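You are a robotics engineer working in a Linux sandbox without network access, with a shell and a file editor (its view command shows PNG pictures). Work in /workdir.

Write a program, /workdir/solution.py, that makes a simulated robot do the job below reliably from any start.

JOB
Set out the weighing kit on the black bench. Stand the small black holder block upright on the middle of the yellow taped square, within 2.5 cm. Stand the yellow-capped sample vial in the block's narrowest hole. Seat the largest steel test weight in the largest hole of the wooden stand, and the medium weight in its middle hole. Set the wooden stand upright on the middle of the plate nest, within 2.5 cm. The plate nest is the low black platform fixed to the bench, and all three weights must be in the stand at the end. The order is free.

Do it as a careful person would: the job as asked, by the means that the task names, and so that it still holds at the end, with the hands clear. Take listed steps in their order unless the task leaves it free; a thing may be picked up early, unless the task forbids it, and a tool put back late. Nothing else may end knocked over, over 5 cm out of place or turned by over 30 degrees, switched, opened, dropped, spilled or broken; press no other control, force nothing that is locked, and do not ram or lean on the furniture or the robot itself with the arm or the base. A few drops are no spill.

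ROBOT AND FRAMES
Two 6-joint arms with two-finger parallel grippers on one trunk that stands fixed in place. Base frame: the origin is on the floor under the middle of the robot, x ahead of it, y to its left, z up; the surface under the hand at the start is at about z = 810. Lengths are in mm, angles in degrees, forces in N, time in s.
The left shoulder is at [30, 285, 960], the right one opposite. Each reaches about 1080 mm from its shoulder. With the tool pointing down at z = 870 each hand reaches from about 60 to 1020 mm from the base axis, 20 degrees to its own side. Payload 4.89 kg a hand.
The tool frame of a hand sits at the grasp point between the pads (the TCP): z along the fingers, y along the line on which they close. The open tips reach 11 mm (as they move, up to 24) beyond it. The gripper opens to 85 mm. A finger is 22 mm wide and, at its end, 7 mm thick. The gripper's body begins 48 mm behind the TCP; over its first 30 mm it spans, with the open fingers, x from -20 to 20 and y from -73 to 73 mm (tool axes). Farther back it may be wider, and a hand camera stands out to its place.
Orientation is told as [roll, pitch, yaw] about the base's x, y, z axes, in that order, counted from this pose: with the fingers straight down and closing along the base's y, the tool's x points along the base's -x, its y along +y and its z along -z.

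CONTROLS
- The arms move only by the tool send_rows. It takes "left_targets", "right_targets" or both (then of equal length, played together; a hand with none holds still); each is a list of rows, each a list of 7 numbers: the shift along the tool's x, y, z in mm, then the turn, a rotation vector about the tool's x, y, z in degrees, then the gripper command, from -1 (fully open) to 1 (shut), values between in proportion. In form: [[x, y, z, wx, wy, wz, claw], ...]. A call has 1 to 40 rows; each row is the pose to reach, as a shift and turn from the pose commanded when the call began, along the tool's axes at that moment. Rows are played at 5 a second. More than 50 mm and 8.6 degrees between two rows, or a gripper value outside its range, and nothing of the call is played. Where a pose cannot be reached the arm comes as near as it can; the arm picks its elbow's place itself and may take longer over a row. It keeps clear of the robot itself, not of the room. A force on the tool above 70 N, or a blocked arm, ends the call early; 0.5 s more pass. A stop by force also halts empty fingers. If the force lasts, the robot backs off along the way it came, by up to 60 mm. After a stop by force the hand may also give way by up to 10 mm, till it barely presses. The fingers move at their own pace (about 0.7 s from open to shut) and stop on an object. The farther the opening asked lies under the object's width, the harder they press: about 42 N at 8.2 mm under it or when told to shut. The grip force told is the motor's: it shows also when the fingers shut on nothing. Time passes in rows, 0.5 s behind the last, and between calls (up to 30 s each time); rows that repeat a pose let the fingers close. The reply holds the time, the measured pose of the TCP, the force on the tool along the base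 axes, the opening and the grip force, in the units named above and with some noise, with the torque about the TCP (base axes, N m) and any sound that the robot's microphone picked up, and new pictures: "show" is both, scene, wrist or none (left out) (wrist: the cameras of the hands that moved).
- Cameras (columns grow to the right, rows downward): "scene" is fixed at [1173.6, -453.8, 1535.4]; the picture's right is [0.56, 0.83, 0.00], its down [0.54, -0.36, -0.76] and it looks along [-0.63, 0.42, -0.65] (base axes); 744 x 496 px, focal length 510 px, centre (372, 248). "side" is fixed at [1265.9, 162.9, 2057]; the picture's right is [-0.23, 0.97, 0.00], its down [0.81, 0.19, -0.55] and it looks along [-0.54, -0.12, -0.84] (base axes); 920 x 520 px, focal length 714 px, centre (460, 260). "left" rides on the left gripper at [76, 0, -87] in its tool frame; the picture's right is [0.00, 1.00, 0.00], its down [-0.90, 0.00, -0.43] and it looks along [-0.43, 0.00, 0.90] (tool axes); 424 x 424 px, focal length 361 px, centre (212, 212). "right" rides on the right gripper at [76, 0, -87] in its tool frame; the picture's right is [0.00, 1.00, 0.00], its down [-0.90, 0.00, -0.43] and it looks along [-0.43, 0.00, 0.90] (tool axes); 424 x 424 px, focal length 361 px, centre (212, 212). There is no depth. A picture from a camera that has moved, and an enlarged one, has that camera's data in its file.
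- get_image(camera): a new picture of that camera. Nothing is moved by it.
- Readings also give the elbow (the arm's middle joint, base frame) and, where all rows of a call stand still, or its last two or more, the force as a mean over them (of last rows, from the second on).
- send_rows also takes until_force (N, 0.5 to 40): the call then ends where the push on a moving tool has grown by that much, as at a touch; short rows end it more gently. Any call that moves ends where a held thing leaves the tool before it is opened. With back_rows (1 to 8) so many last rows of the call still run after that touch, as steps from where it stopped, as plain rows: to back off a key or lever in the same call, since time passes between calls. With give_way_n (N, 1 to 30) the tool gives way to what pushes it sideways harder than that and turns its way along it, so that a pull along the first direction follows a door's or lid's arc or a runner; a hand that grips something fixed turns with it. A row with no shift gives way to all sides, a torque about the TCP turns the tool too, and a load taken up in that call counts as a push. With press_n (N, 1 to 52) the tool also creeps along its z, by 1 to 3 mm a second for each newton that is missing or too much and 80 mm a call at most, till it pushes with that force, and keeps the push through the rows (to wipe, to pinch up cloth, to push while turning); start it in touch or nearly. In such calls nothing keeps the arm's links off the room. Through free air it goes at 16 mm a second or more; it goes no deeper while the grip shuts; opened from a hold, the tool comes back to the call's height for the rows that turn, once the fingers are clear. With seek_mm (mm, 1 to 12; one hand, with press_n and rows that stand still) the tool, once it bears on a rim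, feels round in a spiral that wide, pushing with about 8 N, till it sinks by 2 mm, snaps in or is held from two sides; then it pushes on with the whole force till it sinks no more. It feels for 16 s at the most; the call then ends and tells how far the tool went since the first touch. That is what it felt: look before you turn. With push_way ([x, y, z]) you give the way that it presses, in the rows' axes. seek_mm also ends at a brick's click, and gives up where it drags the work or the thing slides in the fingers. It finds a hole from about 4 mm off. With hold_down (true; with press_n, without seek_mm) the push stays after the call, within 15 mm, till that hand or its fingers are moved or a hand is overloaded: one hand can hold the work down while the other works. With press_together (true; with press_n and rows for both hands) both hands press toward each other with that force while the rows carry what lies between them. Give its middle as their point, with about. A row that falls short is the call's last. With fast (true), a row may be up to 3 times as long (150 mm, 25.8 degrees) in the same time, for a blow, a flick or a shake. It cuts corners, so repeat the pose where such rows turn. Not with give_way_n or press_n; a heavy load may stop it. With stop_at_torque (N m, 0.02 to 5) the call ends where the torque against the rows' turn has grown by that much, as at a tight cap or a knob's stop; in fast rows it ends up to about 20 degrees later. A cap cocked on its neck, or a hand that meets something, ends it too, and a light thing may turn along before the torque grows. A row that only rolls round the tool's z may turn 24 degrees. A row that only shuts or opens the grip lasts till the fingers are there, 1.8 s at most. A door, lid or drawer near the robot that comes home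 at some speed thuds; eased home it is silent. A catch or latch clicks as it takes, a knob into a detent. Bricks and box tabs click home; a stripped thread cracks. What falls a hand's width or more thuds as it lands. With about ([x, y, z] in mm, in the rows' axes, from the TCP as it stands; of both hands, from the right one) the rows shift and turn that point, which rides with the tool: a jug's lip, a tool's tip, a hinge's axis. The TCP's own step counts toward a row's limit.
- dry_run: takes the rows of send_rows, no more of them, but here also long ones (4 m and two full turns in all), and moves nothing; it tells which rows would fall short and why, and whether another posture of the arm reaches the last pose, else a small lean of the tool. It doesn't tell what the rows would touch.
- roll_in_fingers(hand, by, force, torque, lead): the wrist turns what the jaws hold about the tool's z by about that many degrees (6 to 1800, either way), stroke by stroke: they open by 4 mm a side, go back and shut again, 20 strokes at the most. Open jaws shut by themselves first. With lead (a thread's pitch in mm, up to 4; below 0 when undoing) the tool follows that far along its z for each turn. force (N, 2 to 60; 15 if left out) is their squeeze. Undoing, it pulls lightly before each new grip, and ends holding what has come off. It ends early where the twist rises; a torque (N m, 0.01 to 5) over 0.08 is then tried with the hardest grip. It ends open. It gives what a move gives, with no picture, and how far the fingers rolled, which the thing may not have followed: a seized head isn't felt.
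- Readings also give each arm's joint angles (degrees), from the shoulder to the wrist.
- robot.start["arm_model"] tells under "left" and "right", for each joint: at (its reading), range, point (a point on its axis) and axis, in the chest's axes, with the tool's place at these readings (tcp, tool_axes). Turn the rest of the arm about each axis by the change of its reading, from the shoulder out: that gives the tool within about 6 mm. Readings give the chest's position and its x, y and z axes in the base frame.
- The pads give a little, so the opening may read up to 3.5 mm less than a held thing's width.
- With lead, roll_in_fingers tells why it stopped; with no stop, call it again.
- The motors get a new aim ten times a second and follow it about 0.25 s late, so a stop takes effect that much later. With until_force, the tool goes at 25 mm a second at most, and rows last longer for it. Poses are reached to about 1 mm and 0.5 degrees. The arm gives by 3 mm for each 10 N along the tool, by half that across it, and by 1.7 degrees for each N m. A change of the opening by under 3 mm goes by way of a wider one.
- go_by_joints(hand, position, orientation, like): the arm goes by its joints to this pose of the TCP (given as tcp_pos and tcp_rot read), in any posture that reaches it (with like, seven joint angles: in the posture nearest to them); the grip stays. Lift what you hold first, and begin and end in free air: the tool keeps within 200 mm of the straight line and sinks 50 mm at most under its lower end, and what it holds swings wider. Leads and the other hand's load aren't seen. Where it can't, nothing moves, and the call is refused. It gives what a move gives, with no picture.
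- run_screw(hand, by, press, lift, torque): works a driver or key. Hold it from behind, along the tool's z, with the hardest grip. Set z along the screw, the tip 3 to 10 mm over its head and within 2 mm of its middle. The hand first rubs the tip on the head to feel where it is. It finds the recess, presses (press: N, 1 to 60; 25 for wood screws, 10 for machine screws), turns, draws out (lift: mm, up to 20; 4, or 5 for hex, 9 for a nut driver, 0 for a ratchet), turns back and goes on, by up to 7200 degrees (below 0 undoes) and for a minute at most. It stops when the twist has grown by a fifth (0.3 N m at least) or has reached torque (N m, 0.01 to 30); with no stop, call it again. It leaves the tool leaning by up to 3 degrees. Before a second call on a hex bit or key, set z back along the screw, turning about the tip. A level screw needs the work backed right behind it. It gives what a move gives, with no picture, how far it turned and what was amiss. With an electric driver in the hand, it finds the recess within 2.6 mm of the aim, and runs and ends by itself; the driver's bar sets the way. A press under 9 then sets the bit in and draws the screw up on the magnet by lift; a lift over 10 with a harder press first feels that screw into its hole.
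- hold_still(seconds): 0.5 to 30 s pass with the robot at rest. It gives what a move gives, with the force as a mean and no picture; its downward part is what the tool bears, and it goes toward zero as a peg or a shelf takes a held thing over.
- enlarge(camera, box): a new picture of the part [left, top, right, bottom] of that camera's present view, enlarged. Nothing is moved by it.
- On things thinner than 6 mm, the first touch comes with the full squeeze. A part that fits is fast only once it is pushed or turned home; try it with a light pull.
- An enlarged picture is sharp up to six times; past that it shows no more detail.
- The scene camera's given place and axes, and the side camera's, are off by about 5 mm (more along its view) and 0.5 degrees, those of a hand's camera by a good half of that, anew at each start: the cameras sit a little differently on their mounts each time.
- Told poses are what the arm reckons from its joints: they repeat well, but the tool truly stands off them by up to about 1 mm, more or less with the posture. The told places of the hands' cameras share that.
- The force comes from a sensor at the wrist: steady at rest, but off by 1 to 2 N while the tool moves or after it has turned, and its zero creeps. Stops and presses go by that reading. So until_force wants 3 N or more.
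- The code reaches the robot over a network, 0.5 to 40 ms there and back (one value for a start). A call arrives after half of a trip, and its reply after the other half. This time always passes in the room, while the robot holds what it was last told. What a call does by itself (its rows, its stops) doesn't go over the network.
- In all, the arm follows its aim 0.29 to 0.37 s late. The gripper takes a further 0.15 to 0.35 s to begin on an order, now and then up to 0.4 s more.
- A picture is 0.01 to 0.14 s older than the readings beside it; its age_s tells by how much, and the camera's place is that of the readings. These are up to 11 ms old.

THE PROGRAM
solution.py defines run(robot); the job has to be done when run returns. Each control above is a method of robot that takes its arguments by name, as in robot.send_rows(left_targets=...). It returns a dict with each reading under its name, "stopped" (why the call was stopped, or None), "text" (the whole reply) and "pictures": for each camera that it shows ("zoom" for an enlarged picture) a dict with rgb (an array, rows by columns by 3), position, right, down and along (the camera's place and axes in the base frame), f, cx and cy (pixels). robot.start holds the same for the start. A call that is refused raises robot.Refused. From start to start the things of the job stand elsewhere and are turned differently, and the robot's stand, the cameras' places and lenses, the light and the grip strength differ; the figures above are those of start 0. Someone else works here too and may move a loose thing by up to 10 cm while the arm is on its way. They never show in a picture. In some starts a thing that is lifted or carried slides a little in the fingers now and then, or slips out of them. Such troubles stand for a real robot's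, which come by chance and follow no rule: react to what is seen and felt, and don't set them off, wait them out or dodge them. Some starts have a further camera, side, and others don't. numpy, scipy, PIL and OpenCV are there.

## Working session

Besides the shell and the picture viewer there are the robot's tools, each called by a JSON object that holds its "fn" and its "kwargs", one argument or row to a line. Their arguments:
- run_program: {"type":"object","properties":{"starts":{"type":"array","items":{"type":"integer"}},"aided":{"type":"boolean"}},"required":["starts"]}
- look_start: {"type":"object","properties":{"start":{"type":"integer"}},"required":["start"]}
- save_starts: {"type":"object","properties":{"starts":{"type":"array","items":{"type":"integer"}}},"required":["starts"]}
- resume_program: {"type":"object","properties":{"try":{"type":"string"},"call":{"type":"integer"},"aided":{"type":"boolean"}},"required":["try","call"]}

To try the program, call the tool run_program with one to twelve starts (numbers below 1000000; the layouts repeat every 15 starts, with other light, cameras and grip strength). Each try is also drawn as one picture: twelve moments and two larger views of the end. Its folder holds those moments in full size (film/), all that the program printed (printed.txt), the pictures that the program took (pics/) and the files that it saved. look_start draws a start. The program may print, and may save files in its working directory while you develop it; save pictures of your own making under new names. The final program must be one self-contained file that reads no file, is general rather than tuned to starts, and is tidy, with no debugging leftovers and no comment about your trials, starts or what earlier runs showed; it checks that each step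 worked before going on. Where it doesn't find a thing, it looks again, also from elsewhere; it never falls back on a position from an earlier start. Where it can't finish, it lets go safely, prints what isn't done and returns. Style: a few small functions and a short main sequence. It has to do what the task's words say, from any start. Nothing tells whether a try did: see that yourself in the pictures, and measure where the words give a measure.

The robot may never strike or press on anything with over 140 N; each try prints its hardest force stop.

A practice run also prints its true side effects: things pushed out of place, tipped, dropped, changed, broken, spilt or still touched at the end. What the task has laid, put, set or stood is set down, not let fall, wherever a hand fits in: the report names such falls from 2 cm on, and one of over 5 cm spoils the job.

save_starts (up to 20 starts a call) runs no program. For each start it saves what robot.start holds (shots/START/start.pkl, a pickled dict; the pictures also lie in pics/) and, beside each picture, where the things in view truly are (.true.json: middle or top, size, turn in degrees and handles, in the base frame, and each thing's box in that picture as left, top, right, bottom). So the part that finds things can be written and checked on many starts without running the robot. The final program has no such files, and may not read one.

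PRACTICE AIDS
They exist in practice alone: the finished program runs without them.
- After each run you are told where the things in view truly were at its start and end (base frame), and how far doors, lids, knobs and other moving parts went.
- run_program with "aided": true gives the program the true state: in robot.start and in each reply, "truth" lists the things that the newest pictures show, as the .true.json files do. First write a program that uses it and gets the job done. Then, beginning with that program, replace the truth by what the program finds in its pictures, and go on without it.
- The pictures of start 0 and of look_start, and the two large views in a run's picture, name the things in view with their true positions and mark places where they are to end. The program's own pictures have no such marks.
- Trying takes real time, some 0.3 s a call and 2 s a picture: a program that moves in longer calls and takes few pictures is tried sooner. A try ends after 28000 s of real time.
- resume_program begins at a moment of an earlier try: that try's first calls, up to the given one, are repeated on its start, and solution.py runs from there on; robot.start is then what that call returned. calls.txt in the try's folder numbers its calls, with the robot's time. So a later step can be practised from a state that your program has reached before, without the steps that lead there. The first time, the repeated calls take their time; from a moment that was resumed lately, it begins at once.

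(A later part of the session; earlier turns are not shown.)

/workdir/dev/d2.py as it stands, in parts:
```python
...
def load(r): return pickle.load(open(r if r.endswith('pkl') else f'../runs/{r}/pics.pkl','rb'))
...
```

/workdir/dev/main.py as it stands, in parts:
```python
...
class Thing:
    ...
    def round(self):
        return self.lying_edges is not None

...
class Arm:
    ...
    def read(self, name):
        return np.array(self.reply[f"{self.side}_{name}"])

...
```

{"fn": "run_program", "kwargs": {
  "starts": [302,303,304,305,306,307,308,309,310,311,312,313]
}}

```text
start 302: the program ran to its end; ended at 345 s after 240 calls; force stops 0; side effects: none; picture: runs/033_start302/film.png
truly, at the start (base frame, mm): vial holder block middle [819.0, 8.0, 836.0], turned -56.0 degrees; yellow taped square top [492.0, 40.0, 810.0], turned -90.0 degrees; sample vial middle [284.0, -244.0, 833.0], turned 163.0 degrees; holder block narrow hole top [823.0, 26.0, 835.0], turned -56.0 degrees; hundred gram test weight middle [429.0, -1.0, 829.0], turned 160.0 degrees; 100 gram hole of the stand top [253.0, 97.0, 816.0], turned -90.0 degrees; fifty gram test weight middle [262.0, 246.0, 825.0], turned 141.0 degrees; 50 gram hole of the stand top [253.0, 62.0, 816.0], turned -90.0 degrees; test weight stand middle [253.0, 65.0, 818.0], turned -90.0 degrees; plate nest top [734.0, 204.0, 839.0], turned -90.0 degrees; sample vial middle [480.0, 370.0, 836.0], turned -71.0 degrees; microplate lid middle [437.0, 190.0, 823.0], turned -90.0 degrees; microplate middle [437.0, 190.0, 817.0], turned -90.0 degrees; vial rack middle [450.0, 360.0, 824.0], turned -90.0 degrees; sample vial middle [480.0, 410.0, 836.0], turned -102.0 degrees; front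 clamp jaw middle [830.0, 213.0, 925.0], slid to -1.1 (shut -1.0, open 3.0)
truly, at the end (base frame, mm): vial holder block middle [492.0, 40.0, 836.0], turned -46.0 degrees; yellow taped square top [492.0, 40.0, 810.0], turned -90.0 degrees; sample vial middle [493.0, 59.0, 858.0], turned 164.0 degrees; holder block narrow hole top [493.0, 59.0, 835.0], turned -46.0 degrees; hundred gram test weight middle [736.0, 236.0, 864.0], turned -126.0 degrees; 100 gram hole of the stand top [737.0, 234.0, 845.0], turned -91.0 degrees; fifty gram test weight middle [736.0, 200.0, 860.0], turned -130.0 degrees; 50 gram hole of the stand top [736.0, 199.0, 845.0], turned -91.0 degrees; test weight stand middle [736.0, 202.0, 847.0], turned -91.0 degrees; plate nest top [734.0, 204.0, 839.0], turned -90.0 degrees
truly, parts that move: front clamp jaw slides from -1 (shut) to 3 (open) mm: -1.1 at the start, -1.1 to -1.1 on the way, -1.1 at the end; rear clamp jaw slides from -1 (shut) to 3 (open) mm: -1.1 at the start, -1.1 to -1.1 on the way, -1.1 at the end; emergency stop slides from 0 (shut) to 6 (open) mm: 0 at the start, 0 to 0 on the way, 0 at the end
The weighing kit is set out.

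start 303: the program ran to its end; ended at 320 s after 233 calls; force stops 0; side effects: none; picture: runs/033_start303/film.png
truly, at the start (base frame, mm): vial holder block middle [787.0, -50.0, 836.0], turned -167.0 degrees; yellow taped square top [492.0, 40.0, 810.0], turned -90.0 degrees; sample vial middle [452.0, -78.0, 833.0], turned -65.0 degrees; holder block narrow hole top [802.0, -60.0, 835.0], turned -167.0 degrees; hundred gram test weight middle [317.0, -164.0, 829.0], turned -162.0 degrees; 100 gram hole of the stand top [279.0, 19.0, 816.0], turned -90.0 degrees; fifty gram test weight middle [258.0, 205.0, 825.0], turned -62.0 degrees; 50 gram hole of the stand top [279.0, -16.0, 816.0], turned -90.0 degrees; test weight stand middle [279.0, -13.0, 818.0], turned -90.0 degrees; plate nest top [735.0, 203.0, 839.0], turned -90.0 degrees; microplate lid middle [408.0, 190.0, 823.0], turned -90.0 degrees; microplate middle [408.0, 190.0, 817.0], turned -90.0 degrees; sample vial middle [451.0, 370.0, 836.0], turned -71.0 degrees; vial rack middle [421.0, 360.0, 824.0], turned -90.0 degrees; front clamp jaw middle [830.0, 213.0, 925.0], slid to -1.1 (shut -1.0, open 3.0); glass vial middle [851.0, 213.0, 962.0], turned -60.0 degrees
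truly, at the end (base frame, mm): vial holder block middle [493.0, 40.0, 836.0], turned -165.0 degrees; yellow taped square top [492.0, 40.0, 810.0], turned -90.0 degrees; sample vial middle [507.0, 30.0, 858.0], turned -63.0 degrees; holder block narrow hole top [508.0, 30.0, 835.0], turned -165.0 degrees; hundred gram test weight middle [735.0, 234.0, 864.0], turned 108.0 degrees; 100 gram hole of the stand top [735.0, 234.0, 845.0], turned -92.0 degrees; fifty gram test weight middle [733.0, 200.0, 860.0], turned 27.0 degrees; 50 gram hole of the stand top [734.0, 199.0, 845.0], turned -92.0 degrees; test weight stand middle [734.0, 202.0, 847.0], turned -92.0 degrees; plate nest top [735.0, 203.0, 839.0], turned -90.0 degrees
truly, parts that move: front clamp jaw slides from -1 (shut) to 3 (open) mm: -1.1 at the start, -1.1 to -1.1 on the way, -1.1 at the end; rear clamp jaw slides from -1 (shut) to 3 (open) mm: -1.1 at the start, -1.1 to -1.1 on the way, -1.1 at the end; emergency stop slides from 0 (shut) to 6 (open) mm: 0 at the start, 0 to 0 on the way, 0 at the end
the fingers did not get hold of the largest weight
The weighing kit is set out.

start 304: the program ran to its end; ended at 391 s after 254 calls; force stops 0; side effects: none; picture: runs/033_start304/film.png
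truly, at the start (base frame, mm): vial holder block middle [944.0, -114.0, 836.0], turned 139.0 degrees; yellow taped square top [492.0, 90.0, 810.0], turned -90.0 degrees; sample vial middle [448.0, -286.0, 833.0], turned -127.0 degrees; holder block narrow hole top [944.0, -133.0, 835.0], turned 139.0 degrees; hundred gram test weight middle [372.0, -2.0, 829.0], turned -79.0 degrees; 100 gram hole of the stand top [314.0, 117.0, 816.0], turned -90.0 degrees; fifty gram test weight middle [228.0, 175.0, 825.0], turned -32.0 degrees; 50 gram hole of the stand top [314.0, 82.0, 816.0], turned -90.0 degrees; test weight stand middle [314.0, 85.0, 818.0], turned -90.0 degrees; plate nest top [735.0, 253.0, 839.0], turned -90.0 degrees; sample vial middle [455.0, 420.0, 836.0], turned -71.0 degrees; microplate lid middle [412.0, 240.0, 823.0], turned -90.0 degrees; microplate middle [412.0, 240.0, 817.0], turned -90.0 degrees; vial rack middle [425.0, 410.0, 824.0], turned -90.0 degrees; sample vial middle [455.0, 460.0, 836.0], turned -102.0 degrees; sample vial middle [395.0, 460.0, 836.0], turned -104.0 degrees
truly, at the end (base frame, mm): vial holder block middle [494.0, 88.0, 836.0], turned 135.0 degrees; yellow taped square top [492.0, 90.0, 810.0], turned -90.0 degrees; sample vial middle [493.0, 69.0, 858.0], turned -126.0 degrees; holder block narrow hole top [493.0, 69.0, 835.0], turned 135.0 degrees; hundred gram test weight middle [736.0, 283.0, 864.0], turned -170.0 degrees; 100 gram hole of the stand top [736.0, 283.0, 845.0], turned -91.0 degrees; fifty gram test weight middle [735.0, 248.0, 860.0], turned -124.0 degrees; 50 gram hole of the stand top [735.0, 248.0, 845.0], turned -91.0 degrees; test weight stand middle [735.0, 251.0, 847.0], turned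 -91.0 degrees; plate nest top [735.0, 253.0, 839.0], turned -90.0 degrees
truly, parts that move: front clamp jaw slides from -1 (shut) to 3 (open) mm: -1.1 at the start, -1.1 to -1.1 on the way, -1.1 at the end; rear clamp jaw slides from -1 (shut) to 3 (open) mm: -1.1 at the start, -1.1 to -1.1 on the way, -1.1 at the end; emergency stop slides from 0 (shut) to 6 (open) mm: 0 at the start, 0 to 0 on the way, 0 at the end; balance calibrate key slides from 0 (shut) to 2 (open) mm: -0 at the start, -0 to -0 on the way, -0 at the end; clamp valve turns from 0 (shut) to 90 (open) degrees: 0 at the start, 0 to 0 on the way, 0 at the end
The weighing kit is set out.

start 305: the program ran to its end; ended at 340 s after 230 calls; force stops 0; side effects: none; picture: runs/033_start305/film.png
truly, at the start (base frame, mm): vial holder block middle [1027.0, 44.0, 836.0], turned 147.0 degrees; yellow taped square top [492.0, 190.0, 810.0], turned -90.0 degrees; sample vial middle [498.0, -83.0, 833.0], turned -51.0 degrees; holder block narrow hole top [1030.0, 26.0, 835.0], turned 147.0 degrees; hundred gram test weight middle [497.0, -20.0, 829.0], turned -157.0 degrees; 100 gram hole of the stand top [368.0, 180.0, 816.0], turned -90.0 degrees; fifty gram test weight middle [329.0, 228.0, 825.0], turned -17.0 degrees; 50 gram hole of the stand top [368.0, 145.0, 816.0], turned -90.0 degrees; test weight stand middle [368.0, 148.0, 818.0], turned -90.0 degrees; plate nest top [735.0, 353.0, 839.0], turned -90.0 degrees; sample vial middle [535.0, 494.0, 836.0], turned -71.0 degrees; sample vial middle [535.0, 534.0, 836.0], turned -102.0 degrees; vial rack middle [505.0, 484.0, 824.0], turned -90.0 degrees; glass vial middle [851.0, 363.0, 962.0], turned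 -60.0 degrees; front clamp jaw middle [830.0, 363.0, 925.0], slid to -1.1 (shut -1.0, open 3.0); sample vial middle [475.0, 534.0, 836.0], turned -104.0 degrees
truly, at the end (base frame, mm): vial holder block middle [491.0, 188.0, 836.0], turned 135.0 degrees; yellow taped square top [492.0, 190.0, 810.0], turned -90.0 degrees; sample vial middle [491.0, 169.0, 858.0], turned -51.0 degrees; holder block narrow hole top [491.0, 170.0, 835.0], turned 135.0 degrees; hundred gram test weight middle [735.0, 384.0, 864.0], turned -67.0 degrees; 100 gram hole of the stand top [735.0, 384.0, 845.0], turned -91.0 degrees; fifty gram test weight middle [735.0, 350.0, 860.0], turned -79.0 degrees; 50 gram hole of the stand top [735.0, 349.0, 845.0], turned -91.0 degrees; test weight stand middle [735.0, 352.0, 847.0], turned -91.0 degrees; plate nest top [735.0, 353.0, 839.0], turned -90.0 degrees
truly, parts that move: front clamp jaw slides from -1 (shut) to 3 (open) mm: -1.1 at the start, -1.1 to -1.1 on the way, -1.1 at the end; rear clamp jaw slides from -1 (shut) to 3 (open) mm: -1.1 at the start, -1.1 to -1.1 on the way, -1.1 at the end; emergency stop slides from 0 (shut) to 6 (open) mm: 0 at the start, 0 to 0 on the way, 0 at the end; balance calibrate key slides from 0 (shut) to 2 (open) mm: -0 at the start, -0 to -0 on the way, -0 at the end; balance tare key slides from 0 (shut) to 2 (open) mm: -0 at the start, -0 to -0 on the way, -0 at the end
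The weighing kit is set out.

start 306: the program ran to its end; ended at 351 s after 249 calls; force stops 0; side effects: none; picture: runs/033_start306/film.png
truly, at the start (base frame, mm): vial holder block middle [890.0, 58.0, 836.0], turned -5.0 degrees; yellow taped square top [492.0, 40.0, 810.0], turned -90.0 degrees; sample vial middle [446.0, -12.0, 833.0], turned 93.0 degrees; holder block narrow hole top [879.0, 72.0, 835.0], turned -5.0 degrees; hundred gram test weight middle [363.0, -173.0, 829.0], turned 95.0 degrees; 100 gram hole of the stand top [318.0, 18.0, 816.0], turned -90.0 degrees; fifty gram test weight middle [295.0, 173.0, 825.0], turned 134.0 degrees; 50 gram hole of the stand top [318.0, -17.0, 816.0], turned -90.0 degrees; test weight stand middle [318.0, -14.0, 818.0], turned -90.0 degrees; plate nest top [735.0, 203.0, 839.0], turned -90.0 degrees; glass vial middle [851.0, 213.0, 962.0], turned -60.0 degrees; front clamp jaw middle [830.0, 213.0, 925.0], slid to -1.1 (shut -1.0, open 3.0); emergency stop middle [731.0, 515.0, 899.0], slid to 0.0 (shut 0.0, open 6.0); clamp valve middle [655.0, 518.0, 862.0], turned to 0.0 degrees (shut 0.0, open 90.0); sample vial middle [485.0, 370.0, 836.0], turned -71.0 degrees; rear clamp jaw middle [873.0, 213.0, 925.0], slid to -1.1 (shut -1.0, open 3.0)
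truly, at the end (base frame, mm): vial holder block middle [491.0, 39.0, 836.0], turned -15.0 degrees; yellow taped square top [492.0, 40.0, 810.0], turned -90.0 degrees; sample vial middle [482.0, 56.0, 858.0], turned 99.0 degrees; holder block narrow hole top [482.0, 56.0, 835.0], turned -15.0 degrees; hundred gram test weight middle [735.0, 235.0, 864.0], turned 29.0 degrees; 100 gram hole of the stand top [736.0, 234.0, 845.0], turned -90.0 degrees; fifty gram test weight middle [735.0, 200.0, 860.0], turned 36.0 degrees; 50 gram hole of the stand top [735.0, 199.0, 845.0], turned -90.0 degrees; test weight stand middle [735.0, 202.0, 847.0], turned -90.0 degrees; plate nest top [735.0, 203.0, 839.0], turned -90.0 degrees
truly, parts that move: front clamp jaw slides from -1 (shut) to 3 (open) mm: -1.1 at the start, -1.1 to -1.1 on the way, -1.1 at the end; emergency stop slides from 0 (shut) to 6 (open) mm: 0 at the start, 0 to 0 on the way, 0 at the end; clamp valve turns from 0 (shut) to 90 (open) degrees: 0 at the start, 0 to 0 on the way, 0 at the end; rear clamp jaw slides from -1 (shut) to 3 (open) mm: -1.1 at the start, -1.1 to -1.1 on the way, -1.1 at the end
stopped in row 8 (right hand): the held thing left the tool; the commanded pose is now the measured one
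The weighing kit is set out.

start 307: the program ran to its end; ended at 505 s after 331 calls; force stops 0; side effects: none; picture: runs/033_start307/film.png
truly, at the start (base frame, mm): vial holder block middle [1089.0, -440.0, 836.0], turned -92.0 degrees; yellow taped square top [492.0, -310.0, 810.0], turned -90.0 degrees; sample vial middle [608.0, -535.0, 833.0], turned -121.0 degrees; holder block narrow hole top [1103.0, -428.0, 835.0], turned -92.0 degrees; hundred gram test weight middle [444.0, -451.0, 829.0], turned 160.0 degrees; 100 gram hole of the stand top [281.0, -302.0, 816.0], turned -90.0 degrees; fifty gram test weight middle [266.0, -171.0, 825.0], turned -160.0 degrees; 50 gram hole of the stand top [281.0, -337.0, 816.0], turned -90.0 degrees; test weight stand middle [281.0, -334.0, 818.0], turned -90.0 degrees; plate nest top [734.0, -146.0, 839.0], turned -90.0 degrees; sample vial middle [448.0, 20.0, 836.0], turned -71.0 degrees; sample vial middle [448.0, 60.0, 836.0], turned -102.0 degrees; vial rack middle [418.0, 10.0, 824.0], turned -90.0 degrees; microplate lid middle [405.0, -160.0, 823.0], turned -90.0 degrees; microplate middle [405.0, -160.0, 817.0], turned -90.0 degrees; front clamp jaw middle [830.0, -137.0, 925.0], slid to -1.1 (shut -1.0, open 3.0)
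truly, at the end (base frame, mm): vial holder block middle [492.0, -312.0, 836.0], turned -136.0 degrees; yellow taped square top [492.0, -310.0, 810.0], turned -90.0 degrees; sample vial middle [510.0, -313.0, 858.0], turned -123.0 degrees; holder block narrow hole top [510.0, -313.0, 835.0], turned -136.0 degrees; hundred gram test weight middle [735.0, -117.0, 864.0], turned -123.0 degrees; 100 gram hole of the stand top [736.0, -116.0, 845.0], turned -90.0 degrees; fifty gram test weight middle [735.0, -151.0, 860.0], turned 168.0 degrees; 50 gram hole of the stand top [736.0, -151.0, 845.0], turned -90.0 degrees; test weight stand middle [736.0, -148.0, 847.0], turned -90.0 degrees; plate nest top [734.0, -146.0, 839.0], turned -90.0 degrees
truly, parts that move: front clamp jaw slides from -1 (shut) to 3 (open) mm: -1.1 at the start, -1.1 to -1.1 on the way, -1.1 at the end; rear clamp jaw slides from -1 (shut) to 3 (open) mm: -1.1 at the start, -1.1 to -1.1 on the way, -1.1 at the end; emergency stop slides from 0 (shut) to 6 (open) mm: 0 at the start, 0 to 0 on the way, 0 at the end; clamp valve turns from 0 (shut) to 90 (open) degrees: 0 at the start, 0 to 0 on the way, 0 at the end; balance calibrate key slides from 0 (shut) to 2 (open) mm: -0 at the start, -0 to -0 on the way, -0 at the end; balance tare key slides from 0 (shut) to 2 (open) mm: -0 at the start, -0 to -0 on the way, -0 at the end
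the fingers did not get hold of the largest weight
the largest weight was not lifted
stopped in row 14 (right hand): the held thing left the tool; the commanded pose is now the measured one
stopped in row 19 (right hand): the held thing left the tool; the commanded pose is now the measured one
The weighing kit is set out.

start 308: the program ran to its end; ended at 328 s after 235 calls; force stops 0; side effects: none; picture: runs/033_start308/film.png
truly, at the start (base frame, mm): vial holder block middle [943.0, -58.0, 836.0], turned 139.0 degrees; yellow taped square top [492.0, -60.0, 810.0], turned -90.0 degrees; sample vial middle [426.0, -86.0, 833.0], turned 88.0 degrees; holder block narrow hole top [944.0, -77.0, 835.0], turned 139.0 degrees; hundred gram test weight middle [340.0, -229.0, 829.0], turned 93.0 degrees; 100 gram hole of the stand top [212.0, -15.0, 816.0], turned -90.0 degrees; fifty gram test weight middle [210.0, 53.0, 825.0], turned -90.0 degrees; 50 gram hole of the stand top [212.0, -50.0, 816.0], turned -90.0 degrees; test weight stand middle [212.0, -47.0, 818.0], turned -90.0 degrees; plate nest top [735.0, 103.0, 839.0], turned -90.0 degrees; sample vial middle [505.0, 270.0, 836.0], turned -71.0 degrees; microplate lid middle [462.0, 90.0, 823.0], turned -90.0 degrees; microplate middle [462.0, 90.0, 817.0], turned -90.0 degrees; vial rack middle [475.0, 260.0, 824.0], turned -90.0 degrees; sample vial middle [505.0, 310.0, 836.0], turned -102.0 degrees; sample vial middle [445.0, 310.0, 836.0], turned -104.0 degrees
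truly, at the end (base frame, mm): vial holder block middle [493.0, -61.0, 836.0], turned 134.0 degrees; yellow taped square top [492.0, -60.0, 810.0], turned -90.0 degrees; sample vial middle [492.0, -80.0, 858.0], turned 86.0 degrees; holder block narrow hole top [492.0, -79.0, 835.0], turned 134.0 degrees; hundred gram test weight middle [737.0, 134.0, 864.0], turned -175.0 degrees; 100 gram hole of the stand top [737.0, 134.0, 845.0], turned -90.0 degrees; fifty gram test weight middle [736.0, 99.0, 860.0], turned -15.0 degrees; 50 gram hole of the stand top [737.0, 99.0, 845.0], turned -90.0 degrees; test weight stand middle [737.0, 102.0, 847.0], turned -90.0 degrees; plate nest top [735.0, 103.0, 839.0], turned -90.0 degrees
truly, parts that move: front clamp jaw slides from -1 (shut) to 3 (open) mm: -1.1 at the start, -1.1 to -1.1 on the way, -1.1 at the end; rear clamp jaw slides from -1 (shut) to 3 (open) mm: -1.1 at the start, -1.1 to -1.1 on the way, -1.1 at the end; emergency stop slides from 0 (shut) to 6 (open) mm: 0 at the start, 0 to 0 on the way, 0 at the end
The weighing kit is set out.

start 309: the program ran to its end; ended at 352 s after 253 calls; force stops 0; side effects: none; picture: runs/033_start309/film.png
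truly, at the start (base frame, mm): vial holder block middle [900.0, -156.0, 836.0], turned 11.0 degrees; yellow taped square top [492.0, -10.0, 810.0], turned -90.0 degrees; sample vial middle [623.0, -288.0, 833.0], turned -132.0 degrees; holder block narrow hole top [885.0, -145.0, 835.0], turned 11.0 degrees; hundred gram test weight middle [473.0, -110.0, 829.0], turned 95.0 degrees; 100 gram hole of the stand top [357.0, 25.0, 816.0], turned -90.0 degrees; fifty gram test weight middle [379.0, 199.0, 825.0], turned -115.0 degrees; 50 gram hole of the stand top [357.0, -10.0, 816.0], turned -90.0 degrees; test weight stand middle [357.0, -7.0, 818.0], turned -90.0 degrees; plate nest top [735.0, 153.0, 839.0], turned -90.0 degrees; microplate lid middle [463.0, 140.0, 823.0], turned -90.0 degrees; microplate middle [463.0, 140.0, 817.0], turned -90.0 degrees; sample vial middle [506.0, 320.0, 836.0], turned -71.0 degrees; vial rack middle [476.0, 310.0, 824.0], turned -90.0 degrees; sample vial middle [506.0, 360.0, 836.0], turned -102.0 degrees; sample vial middle [446.0, 360.0, 836.0], turned -104.0 degrees
truly, at the end (base frame, mm): vial holder block middle [493.0, -12.0, 836.0], turned 28.0 degrees; yellow taped square top [492.0, -10.0, 810.0], turned -90.0 degrees; sample vial middle [475.0, -7.0, 858.0], turned -134.0 degrees; holder block narrow hole top [475.0, -6.0, 835.0], turned 28.0 degrees; hundred gram test weight middle [737.0, 185.0, 864.0], turned 5.0 degrees; 100 gram hole of the stand top [738.0, 185.0, 845.0], turned -90.0 degrees; fifty gram test weight middle [738.0, 151.0, 860.0], turned 154.0 degrees; 50 gram hole of the stand top [738.0, 150.0, 845.0], turned -90.0 degrees; test weight stand middle [738.0, 153.0, 847.0], turned -90.0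 degrees; plate nest top [735.0, 153.0, 839.0], turned -90.0 degrees
truly, parts that move: front clamp jaw slides from -1 (shut) to 3 (open) mm: -1.1 at the start, -1.1 to -1.1 on the way, -1.1 at the end; rear clamp jaw slides from -1 (shut) to 3 (open) mm: -1.1 at the start, -1.1 to -1.1 on the way, -1.1 at the end; emergency stop slides from 0 (shut) to 6 (open) mm: 0 at the start, 0 to 0 on the way, 0 at the end
The weighing kit is set out.

start 310: the program ran to its end; ended at 390 s after 298 calls; force stops 0; side effects: none; picture: runs/033_start310/film.png
truly, at the start (base frame, mm): vial holder block middle [777.0, -94.0, 836.0], turned -124.0 degrees; yellow taped square top [492.0, -10.0, 810.0], turned -90.0 degrees; sample vial middle [383.0, -202.0, 833.0], turned 130.0 degrees; holder block narrow hole top [795.0, -91.0, 835.0], turned -124.0 degrees; hundred gram test weight middle [329.0, -183.0, 829.0], turned -166.0 degrees; 100 gram hole of the stand top [285.0, 67.0, 816.0], turned -90.0 degrees; fifty gram test weight middle [240.0, 158.0, 825.0], turned 0.0 degrees; 50 gram hole of the stand top [285.0, 32.0, 816.0], turned -90.0 degrees; test weight stand middle [285.0, 35.0, 818.0], turned -90.0 degrees; plate nest top [734.0, 154.0, 839.0], turned -90.0 degrees; microplate lid middle [421.0, 140.0, 823.0], turned -90.0 degrees; microplate middle [421.0, 140.0, 817.0], turned -90.0 degrees; sample vial middle [464.0, 320.0, 836.0], turned -71.0 degrees; glass vial middle [851.0, 163.0, 962.0], turned -60.0 degrees; front clamp jaw middle [830.0, 163.0, 925.0], slid to -1.1 (shut -1.0, open 3.0); vial rack middle [434.0, 310.0, 824.0], turned -90.0 degrees
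truly, at the end (base frame, mm): vial holder block middle [491.0, -9.0, 836.0], turned -135.0 degrees; yellow taped square top [492.0, -10.0, 810.0], turned -90.0 degrees; sample vial middle [509.0, -9.0, 858.0], turned 126.0 degrees; holder block narrow hole top [509.0, -10.0, 835.0], turned -135.0 degrees; hundred gram test weight middle [736.0, 183.0, 864.0], turned -78.0 degrees; 100 gram hole of the stand top [737.0, 184.0, 845.0], turned -90.0 degrees; fifty gram test weight middle [736.0, 148.0, 860.0], turned 36.0 degrees; 50 gram hole of the stand top [737.0, 149.0, 845.0], turned -90.0 degrees; test weight stand middle [737.0, 152.0, 847.0], turned -90.0 degrees; plate nest top [734.0, 154.0, 839.0], turned -90.0 degrees
truly, parts that move: front clamp jaw slides from -1 (shut) to 3 (open) mm: -1.1 at the start, -1.1 to -1.1 on the way, -1.1 at the end; rear clamp jaw slides from -1 (shut) to 3 (open) mm: -1.1 at the start, -1.1 to -1.1 on the way, -1.1 at the end; emergency stop slides from 0 (shut) to 6 (open) mm: 0 at the start, 0 to 0 on the way, 0 at the end
the medium weight was not lifted
the wooden stand was not lifted
the wooden stand was not lifted
The weighing kit is set out.

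start 311: the program ran to its end; ended at 313 s after 227 calls; force stops 0; side effects: none; picture: runs/033_start311/film.png
truly, at the start (base frame, mm): vial holder block middle [885.0, -48.0, 836.0], turned -92.0 degrees; yellow taped square top [492.0, 40.0, 810.0], turned -90.0 degrees; sample vial middle [366.0, 95.0, 833.0], turned 23.0 degrees; holder block narrow hole top [899.0, -36.0, 835.0], turned -92.0 degrees; hundred gram test weight middle [468.0, -36.0, 829.0], turned -4.0 degrees; 100 gram hole of the stand top [251.0, 104.0, 816.0], turned -90.0 degrees; fifty gram test weight middle [272.0, 196.0, 825.0], turned -172.0 degrees; 50 gram hole of the stand top [251.0, 69.0, 816.0], turned -90.0 degrees; test weight stand middle [251.0, 72.0, 818.0], turned -90.0 degrees; plate nest top [734.0, 204.0, 839.0], turned -90.0 degrees; glass vial middle [851.0, 213.0, 962.0], turned -60.0 degrees; front clamp jaw middle [830.0, 213.0, 925.0], slid to -1.1 (shut -1.0, open 3.0); sample vial middle [459.0, 370.0, 836.0], turned -71.0 degrees; rear clamp jaw middle [873.0, 213.0, 925.0], slid to -1.1 (shut -1.0, open 3.0); sample vial middle [459.0, 410.0, 836.0], turned -102.0 degrees; emergency stop middle [731.0, 515.0, 899.0], slid to 0.0 (shut 0.0, open 6.0)
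truly, at the end (base frame, mm): vial holder block middle [493.0, 41.0, 836.0], turned -136.0 degrees; yellow taped square top [492.0, 40.0, 810.0], turned -90.0 degrees; sample vial middle [511.0, 40.0, 858.0], turned 23.0 degrees; holder block narrow hole top [511.0, 40.0, 835.0], turned -136.0 degrees; hundred gram test weight middle [739.0, 236.0, 864.0], turned 10.0 degrees; 100 gram hole of the stand top [738.0, 236.0, 845.0], turned -91.0 degrees; fifty gram test weight middle [738.0, 200.0, 860.0], turned -143.0 degrees; 50 gram hole of the stand top [738.0, 201.0, 845.0], turned -91.0 degrees; test weight stand middle [738.0, 204.0, 847.0], turned -91.0 degrees; plate nest top [734.0, 204.0, 839.0], turned -90.0 degrees
truly, parts that move: front clamp jaw slides from -1 (shut) to 3 (open) mm: -1.1 at the start, -1.1 to -1.1 on the way, -1.1 at the end; rear clamp jaw slides from -1 (shut) to 3 (open) mm: -1.1 at the start, -1.1 to -1.1 on the way, -1.1 at the end; emergency stop slides from 0 (shut) to 6 (open) mm: 0 at the start, 0 to 0 on the way, 0 at the end
The weighing kit is set out.

start 312: the program ran to its end; ended at 409 s after 292 calls; force stops 0; side effects: none; picture: runs/033_start312/film.png
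truly, at the start (base frame, mm): vial holder block middle [901.0, -91.0, 836.0], turned -84.0 degrees; yellow taped square top [492.0, -60.0, 810.0], turned -90.0 degrees; sample vial middle [217.0, -226.0, 833.0], turned -24.0 degrees; holder block narrow hole top [913.0, -77.0, 835.0], turned -84.0 degrees; hundred gram test weight middle [422.0, -217.0, 829.0], turned 71.0 degrees; 100 gram hole of the stand top [228.0, -70.0, 816.0], turned -90.0 degrees; fifty gram test weight middle [240.0, -21.0, 825.0], turned -25.0 degrees; 50 gram hole of the stand top [228.0, -105.0, 816.0], turned -90.0 degrees; test weight stand middle [228.0, -102.0, 818.0], turned -90.0 degrees; plate nest top [735.0, 103.0, 839.0], turned -90.0 degrees; sample vial middle [475.0, 270.0, 836.0], turned -71.0 degrees; microplate lid middle [432.0, 90.0, 823.0], turned -90.0 degrees; vial rack middle [445.0, 260.0, 824.0], turned -90.0 degrees; microplate middle [432.0, 90.0, 817.0], turned -90.0 degrees; sample vial middle [475.0, 310.0, 836.0], turned -102.0 degrees; sample vial middle [415.0, 310.0, 836.0], turned -104.0 degrees
truly, at the end (base frame, mm): vial holder block middle [492.0, -60.0, 836.0], turned -76.0 degrees; yellow taped square top [492.0, -60.0, 810.0], turned -90.0 degrees; sample vial middle [502.0, -45.0, 858.0], turned -24.0 degrees; holder block narrow hole top [502.0, -45.0, 835.0], turned -76.0 degrees; hundred gram test weight middle [737.0, 137.0, 864.0], turned -19.0 degrees; 100 gram hole of the stand top [737.0, 136.0, 845.0], turned -90.0 degrees; fifty gram test weight middle [737.0, 101.0, 860.0], turned 69.0 degrees; 50 gram hole of the stand top [737.0, 101.0, 845.0], turned -90.0 degrees; test weight stand middle [737.0, 104.0, 847.0], turned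 -90.0 degrees; plate nest top [735.0, 103.0, 839.0], turned -90.0 degrees
truly, parts that move: front clamp jaw slides from -1 (shut) to 3 (open) mm: -1.1 at the start, -1.1 to -1.1 on the way, -1.1 at the end; rear clamp jaw slides from -1 (shut) to 3 (open) mm: -1.1 at the start, -1.1 to -1.1 on the way, -1.1 at the end; emergency stop slides from 0 (shut) to 6 (open) mm: 0 at the start, 0 to 0 on the way, 0 at the end
the fingers did not get hold of the medium weight
The weighing kit is set out.

start 313: the program ran to its end; ended at 339 s after 240 calls; force stops 0; side effects: none; picture: runs/033_start313/film.png
truly, at the start (base frame, mm): vial holder block middle [774.0, -102.0, 836.0], turned 114.0 degrees; yellow taped square top [492.0, -10.0, 810.0], turned -90.0 degrees; sample vial middle [603.0, -110.0, 833.0], turned -19.0 degrees; holder block narrow hole top [767.0, -119.0, 835.0], turned 114.0 degrees; hundred gram test weight middle [287.0, -32.0, 829.0], turned 162.0 degrees; 100 gram hole of the stand top [226.0, 87.0, 816.0], turned -90.0 degrees; fifty gram test weight middle [253.0, 190.0, 825.0], turned 62.0 degrees; 50 gram hole of the stand top [226.0, 52.0, 816.0], turned -90.0 degrees; test weight stand middle [226.0, 55.0, 818.0], turned -90.0 degrees; plate nest top [735.0, 153.0, 839.0], turned -90.0 degrees; sample vial middle [482.0, 320.0, 836.0], turned -71.0 degrees; sample vial middle [482.0, 360.0, 836.0], turned -102.0 degrees; emergency stop middle [731.0, 465.0, 899.0], slid to 0.0 (shut 0.0, open 6.0); clamp valve middle [655.0, 468.0, 862.0], turned to 0.0 degrees (shut 0.0, open 90.0); vial rack middle [452.0, 310.0, 824.0], turned -90.0 degrees; sample vial middle [422.0, 360.0, 836.0], turned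 -104.0 degrees
truly, at the end (base frame, mm): vial holder block middle [492.0, -11.0, 836.0], turned 135.0 degrees; yellow taped square top [492.0, -10.0, 810.0], turned -90.0 degrees; sample vial middle [492.0, -30.0, 858.0], turned -18.0 degrees; holder block narrow hole top [491.0, -30.0, 835.0], turned 135.0 degrees; hundred gram test weight middle [736.0, 184.0, 864.0], turned 73.0 degrees; 100 gram hole of the stand top [735.0, 184.0, 845.0], turned -90.0 degrees; fifty gram test weight middle [735.0, 150.0, 860.0], turned -119.0 degrees; 50 gram hole of the stand top [736.0, 149.0, 845.0], turned -90.0 degrees; test weight stand middle [736.0, 152.0, 847.0], turned -90.0 degrees; plate nest top [735.0, 153.0, 839.0], turned -90.0 degrees
truly, parts that move: emergency stop slides from 0 (shut) to 6 (open) mm: 0 at the start, 0 to 0 on the way, 0 at the end; clamp valve turns from 0 (shut) to 90 (open) degrees: 0 at the start, 0 to 0 on the way, 0 at the end; front clamp jaw slides from -1 (shut) to 3 (open) mm: -1.1 at the start, -1.1 to -1.1 on the way, -1.1 at the end; rear clamp jaw slides from -1 (shut) to 3 (open) mm: -1.1 at the start, -1.1 to -1.1 on the way, -1.1 at the end
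the medium weight was not lifted
The weighing kit is set out.
```

```bash
cd /workdir; python3 dev/ends.py 033; cp dev/a.png dev/ends033.png; python3 - <<'E'
import glob, json
for s in (303, 307, 312):
    fs = sorted(glob.glob(f'runs/033_start{s}/pics/*.json'), key=lambda f:int(f.split('/')[-1].split('_')[0]))
    out=[]
    for f in fs:
        n=int(f.split('/')[-1].split('_')[0]); j=json.load(open(f))
        if 'zoom' not in f and 45<n<150 and j['position'][2] < 1150: out.append(f"{n}{f.split('_')[-1][0]}:{round(j['position'][0])},{round(j['position'][1])},{round(j['position'][2])}")
    print(s, ' '.join(out))
E
```

```text
303 68l:305,-183,1060 73r:238,-164,994 86r:240,-164,994 90r:275,-123,993 102r:279,42,1034 116r:278,96,1000 118r:278,96,1000 120r:278,96,1000 122r:258,228,1059 127l:180,206,994 138l:279,-70,1033
307 80r:453,-474,1060 84r:367,-453,994 96r:367,-453,994 99r:421,-454,1059 104r:420,-516,993 117r:419,-517,1051 120r:418,-517,994 135r:284,-401,1093 137r:284,-401,1093 144r:348,-406,1040
312 78l:428,-238,1059 83r:345,-217,994 95r:228,-45,1034 109r:227,8,1000 111r:227,8,1000 113r:227,8,1000 117r:219,-94,993 128r:219,-94,993 135r:234,-42,1059 141l:242,20,993
```

View /workdir/dev/ends033.png

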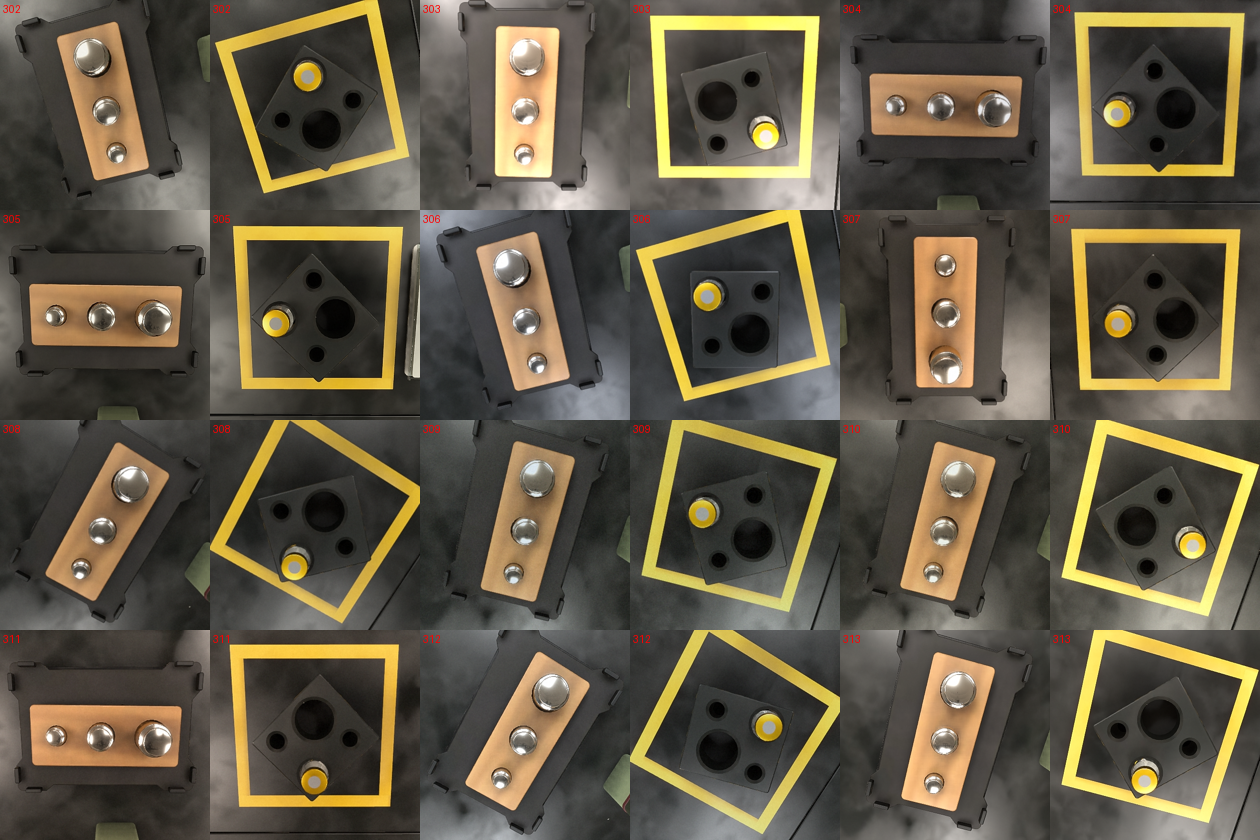

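```bash
cd /workdir; python3 - <<'E'
from PIL import Image, ImageDraw
import glob
items = [(303,73),(307,84),(312,117),(303,86),(307,96),(312,128)]
sheet = Image.new('RGB', (900, 600))
for k,(s,n) in enumerate(items):
    im = Image.open(glob.glob(f'runs/033_start{s}/pics/{n:03d}_*.png')[0]).convert('RGB').resize((300,300)); ImageDraw.Draw(im).text((3,3), f'{s} {n}', fill='red'); sheet.paste(im, (300*(k%3), 300*(k//3)))
sheet.save('dev/a.png')
E
cmp solution.py dev/main.py && echo same; grep -n -i -E 'open\(|pickle|truth|trial|debug|start [0-9]|TODO' solution.py; grep -n 'print(' solution.py; python3 - <<'E'
import ast, re
src = open('/workdir/solution.py').read(); tree = ast.parse(src)
names = [n.name for n in ast.walk(tree) if isinstance(n, (ast.FunctionDef, ast.ClassDef))] + [t.id for n in tree.body if isinstance(n, ast.Assign) for t in n.targets]
print('unused:', [n for n in names if len(re.findall(r'\b' + n + r'\b', src)) < 2])
E
```

```text
same
51:        print(trouble)
927:            print(trouble)
948:    print("Not in place: " + ", ".join(thing.name for thing in left) if left else "The weighing kit is set out.")
unused: ['run']
```

View /workdir/dev/a.png

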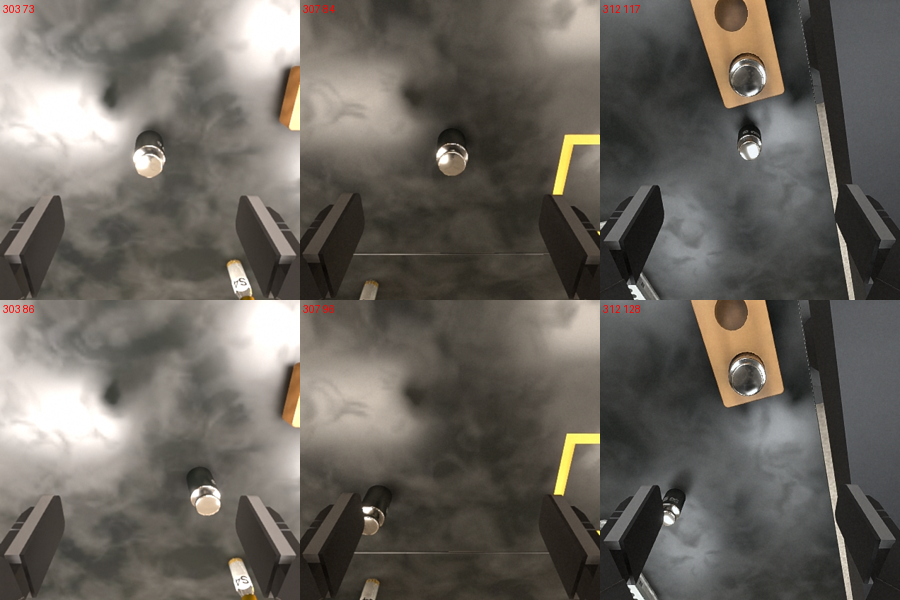

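{"fn": "run_program", "kwargs": {
  "starts": [314,315,316]
}}

```text
start 314: the program ran to its end; ended at 396 s after 262 calls; force stops 0; side effects: none; picture: runs/034_start314/film.png
truly, at the start (base frame, mm): vial holder block middle [944.0, -38.0, 836.0], turned 82.0 degrees; yellow taped square top [492.0, -10.0, 810.0], turned -90.0 degrees; sample vial middle [584.0, -301.0, 833.0], turned -152.0 degrees; holder block narrow hole top [929.0, -49.0, 835.0], turned 82.0 degrees; hundred gram test weight middle [370.0, -180.0, 829.0], turned -163.0 degrees; 100 gram hole of the stand top [351.0, -10.0, 816.0], turned -90.0 degrees; fifty gram test weight middle [227.0, 155.0, 825.0], turned 125.0 degrees; 50 gram hole of the stand top [351.0, -45.0, 816.0], turned -90.0 degrees; test weight stand middle [351.0, -42.0, 818.0], turned -90.0 degrees; plate nest top [735.0, 153.0, 839.0], turned -90.0 degrees; microplate lid middle [372.0, 140.0, 823.0], turned -90.0 degrees; microplate middle [372.0, 140.0, 817.0], turned -90.0 degrees; front clamp jaw middle [830.0, 163.0, 925.0], slid to -1.1 (shut -1.0, open 3.0); sample vial middle [415.0, 320.0, 836.0], turned -71.0 degrees; glass vial middle [851.0, 163.0, 962.0], turned -60.0 degrees; twenty gram test weight middle [351.0, -76.0, 827.0], turned -90.0 degrees
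truly, at the end (base frame, mm): vial holder block middle [492.0, -11.0, 836.0], turned 60.0 degrees; yellow taped square top [492.0, -10.0, 810.0], turned -90.0 degrees; sample vial middle [474.0, -15.0, 858.0], turned -152.0 degrees; holder block narrow hole top [474.0, -15.0, 835.0], turned 60.0 degrees; hundred gram test weight middle [736.0, 184.0, 864.0], turned -73.0 degrees; 100 gram hole of the stand top [736.0, 184.0, 845.0], turned -90.0 degrees; fifty gram test weight middle [736.0, 149.0, 860.0], turned 35.0 degrees; 50 gram hole of the stand top [737.0, 149.0, 845.0], turned -90.0 degrees; test weight stand middle [737.0, 152.0, 847.0], turned -90.0 degrees; plate nest top [735.0, 153.0, 839.0], turned -90.0 degrees
truly, parts that move: front clamp jaw slides from -1 (shut) to 3 (open) mm: -1.1 at the start, -1.1 to -1.1 on the way, -1.1 at the end; rear clamp jaw slides from -1 (shut) to 3 (open) mm: -1.1 at the start, -1.1 to -1.1 on the way, -1.1 at the end; emergency stop slides from 0 (shut) to 6 (open) mm: 0 at the start, 0 to 0 on the way, 0 at the end; clamp valve turns from 0 (shut) to 90 (open) degrees: 0 at the start, 0 to 0 on the way, 0 at the end
The weighing kit is set out.

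start 315: the program ran to its end; ended at 377 s after 254 calls; force stops 0; side effects: none; picture: runs/034_start315/film.png
truly, at the start (base frame, mm): vial holder block middle [918.0, -108.0, 836.0], turned 175.0 degrees; yellow taped square top [492.0, -60.0, 810.0], turned -90.0 degrees; sample vial middle [503.0, -148.0, 833.0], turned -125.0 degrees; holder block narrow hole top [929.0, -123.0, 835.0], turned 175.0 degrees; hundred gram test weight middle [427.0, -66.0, 829.0], turned 64.0 degrees; 100 gram hole of the stand top [244.0, 50.0, 816.0], turned -90.0 degrees; fifty gram test weight middle [266.0, 254.0, 825.0], turned -52.0 degrees; 50 gram hole of the stand top [244.0, 15.0, 816.0], turned -90.0 degrees; test weight stand middle [244.0, 18.0, 818.0], turned -90.0 degrees; plate nest top [734.0, 104.0, 839.0], turned -90.0 degrees; emergency stop middle [731.0, 415.0, 899.0], slid to 0.0 (shut 0.0, open 6.0); clamp valve middle [655.0, 418.0, 862.0], turned to 0.0 degrees (shut 0.0, open 90.0); front clamp jaw middle [830.0, 113.0, 925.0], slid to -1.1 (shut -1.0, open 3.0); glass vial middle [851.0, 113.0, 962.0], turned -60.0 degrees; rear clamp jaw middle [873.0, 113.0, 925.0], slid to -1.1 (shut -1.0, open 3.0); air pump switch middle [655.0, 478.0, 862.0], turned to 0.0 degrees (shut 0.0, open 90.0)
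truly, at the end (base frame, mm): vial holder block middle [490.0, -62.0, 836.0], turned 149.0 degrees; yellow taped square top [492.0, -60.0, 810.0], turned -90.0 degrees; sample vial middle [494.0, -80.0, 858.0], turned -128.0 degrees; holder block narrow hole top [494.0, -80.0, 835.0], turned 149.0 degrees; hundred gram test weight middle [736.0, 134.0, 864.0], turned 154.0 degrees; 100 gram hole of the stand top [736.0, 134.0, 845.0], turned -90.0 degrees; fifty gram test weight middle [736.0, 100.0, 860.0], turned -143.0 degrees; 50 gram hole of the stand top [736.0, 99.0, 845.0], turned -90.0 degrees; test weight stand middle [736.0, 102.0, 847.0], turned -90.0 degrees; plate nest top [734.0, 104.0, 839.0], turned -90.0 degrees
truly, parts that move: emergency stop slides from 0 (shut) to 6 (open) mm: 0 at the start, 0 to 0 on the way, 0 at the end; clamp valve turns from 0 (shut) to 90 (open) degrees: 0 at the start, 0 to 0 on the way, 0 at the end; front clamp jaw slides from -1 (shut) to 3 (open) mm: -1.1 at the start, -1.1 to -1.1 on the way, -1.1 at the end; rear clamp jaw slides from -1 (shut) to 3 (open) mm: -1.1 at the start, -1.1 to -1.1 on the way, -1.1 at the end; air pump switch turns from 0 (shut) to 90 (open) degrees: 0 at the start, 0 to 0 on the way, 0 at the end
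The weighing kit is set out.

start 316: the program ran to its end; ended at 349 s after 244 calls; force stops 0; side effects: none; picture: runs/034_start316/film.png
truly, at the start (base frame, mm): vial holder block middle [864.0, -151.0, 836.0], turned 40.0 degrees; yellow taped square top [492.0, -10.0, 810.0], turned -90.0 degrees; sample vial middle [499.0, -196.0, 833.0], turned -36.0 degrees; holder block narrow hole top [846.0, -149.0, 835.0], turned 40.0 degrees; hundred gram test weight middle [425.0, -70.0, 829.0], turned -21.0 degrees; 100 gram hole of the stand top [272.0, 24.0, 816.0], turned -90.0 degrees; fifty gram test weight middle [351.0, 152.0, 825.0], turned 88.0 degrees; 50 gram hole of the stand top [272.0, -11.0, 816.0], turned -90.0 degrees; test weight stand middle [272.0, -8.0, 818.0], turned -90.0 degrees; plate nest top [735.0, 153.0, 839.0], turned -90.0 degrees; microplate lid middle [492.0, 111.0, 823.0], turned -90.0 degrees; microplate middle [492.0, 111.0, 817.0], turned -90.0 degrees; sample vial middle [535.0, 291.0, 836.0], turned -71.0 degrees; vial rack middle [505.0, 281.0, 824.0], turned -90.0 degrees; sample vial middle [535.0, 331.0, 836.0], turned -102.0 degrees; sample vial middle [475.0, 331.0, 836.0], turned -104.0 degrees
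truly, at the end (base frame, mm): vial holder block middle [492.0, -7.0, 836.0], turned 30.0 degrees; yellow taped square top [492.0, -10.0, 810.0], turned -90.0 degrees; sample vial middle [475.0, -1.0, 858.0], turned -34.0 degrees; holder block narrow hole top [475.0, -1.0, 835.0], turned 30.0 degrees; hundred gram test weight middle [737.0, 184.0, 864.0], turned 54.0 degrees; 100 gram hole of the stand top [737.0, 184.0, 845.0], turned -90.0 degrees; fifty gram test weight middle [738.0, 148.0, 860.0], turned 178.0 degrees; 50 gram hole of the stand top [737.0, 149.0, 845.0], turned -90.0 degrees; test weight stand middle [737.0, 152.0, 847.0], turned -90.0 degrees; plate nest top [735.0, 153.0, 839.0], turned -90.0 degrees
truly, parts that move: front clamp jaw slides from -1 (shut) to 3 (open) mm: -1.1 at the start, -1.1 to -1.1 on the way, -1.1 at the end; rear clamp jaw slides from -1 (shut) to 3 (open) mm: -1.1 at the start, -1.1 to -1.1 on the way, -1.1 at the end; emergency stop slides from 0 (shut) to 6 (open) mm: 0 at the start, 0 to 0 on the way, 0 at the end
The weighing kit is set out.
```

```bash
cd /workdir; python3 dev/ends.py 034; cmp solution.py dev/main.py && echo same
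```

```text
same
```

View /workdir/dev/a.png

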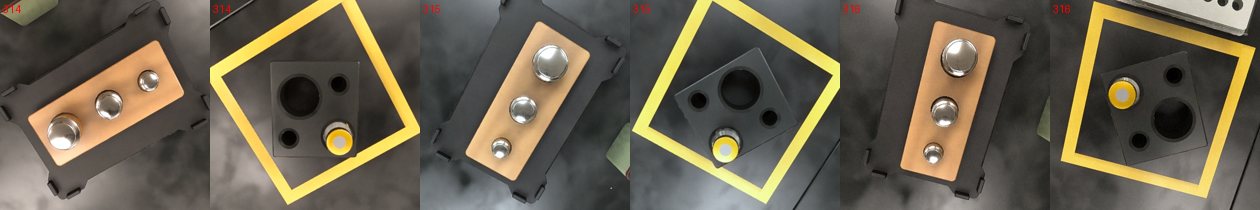

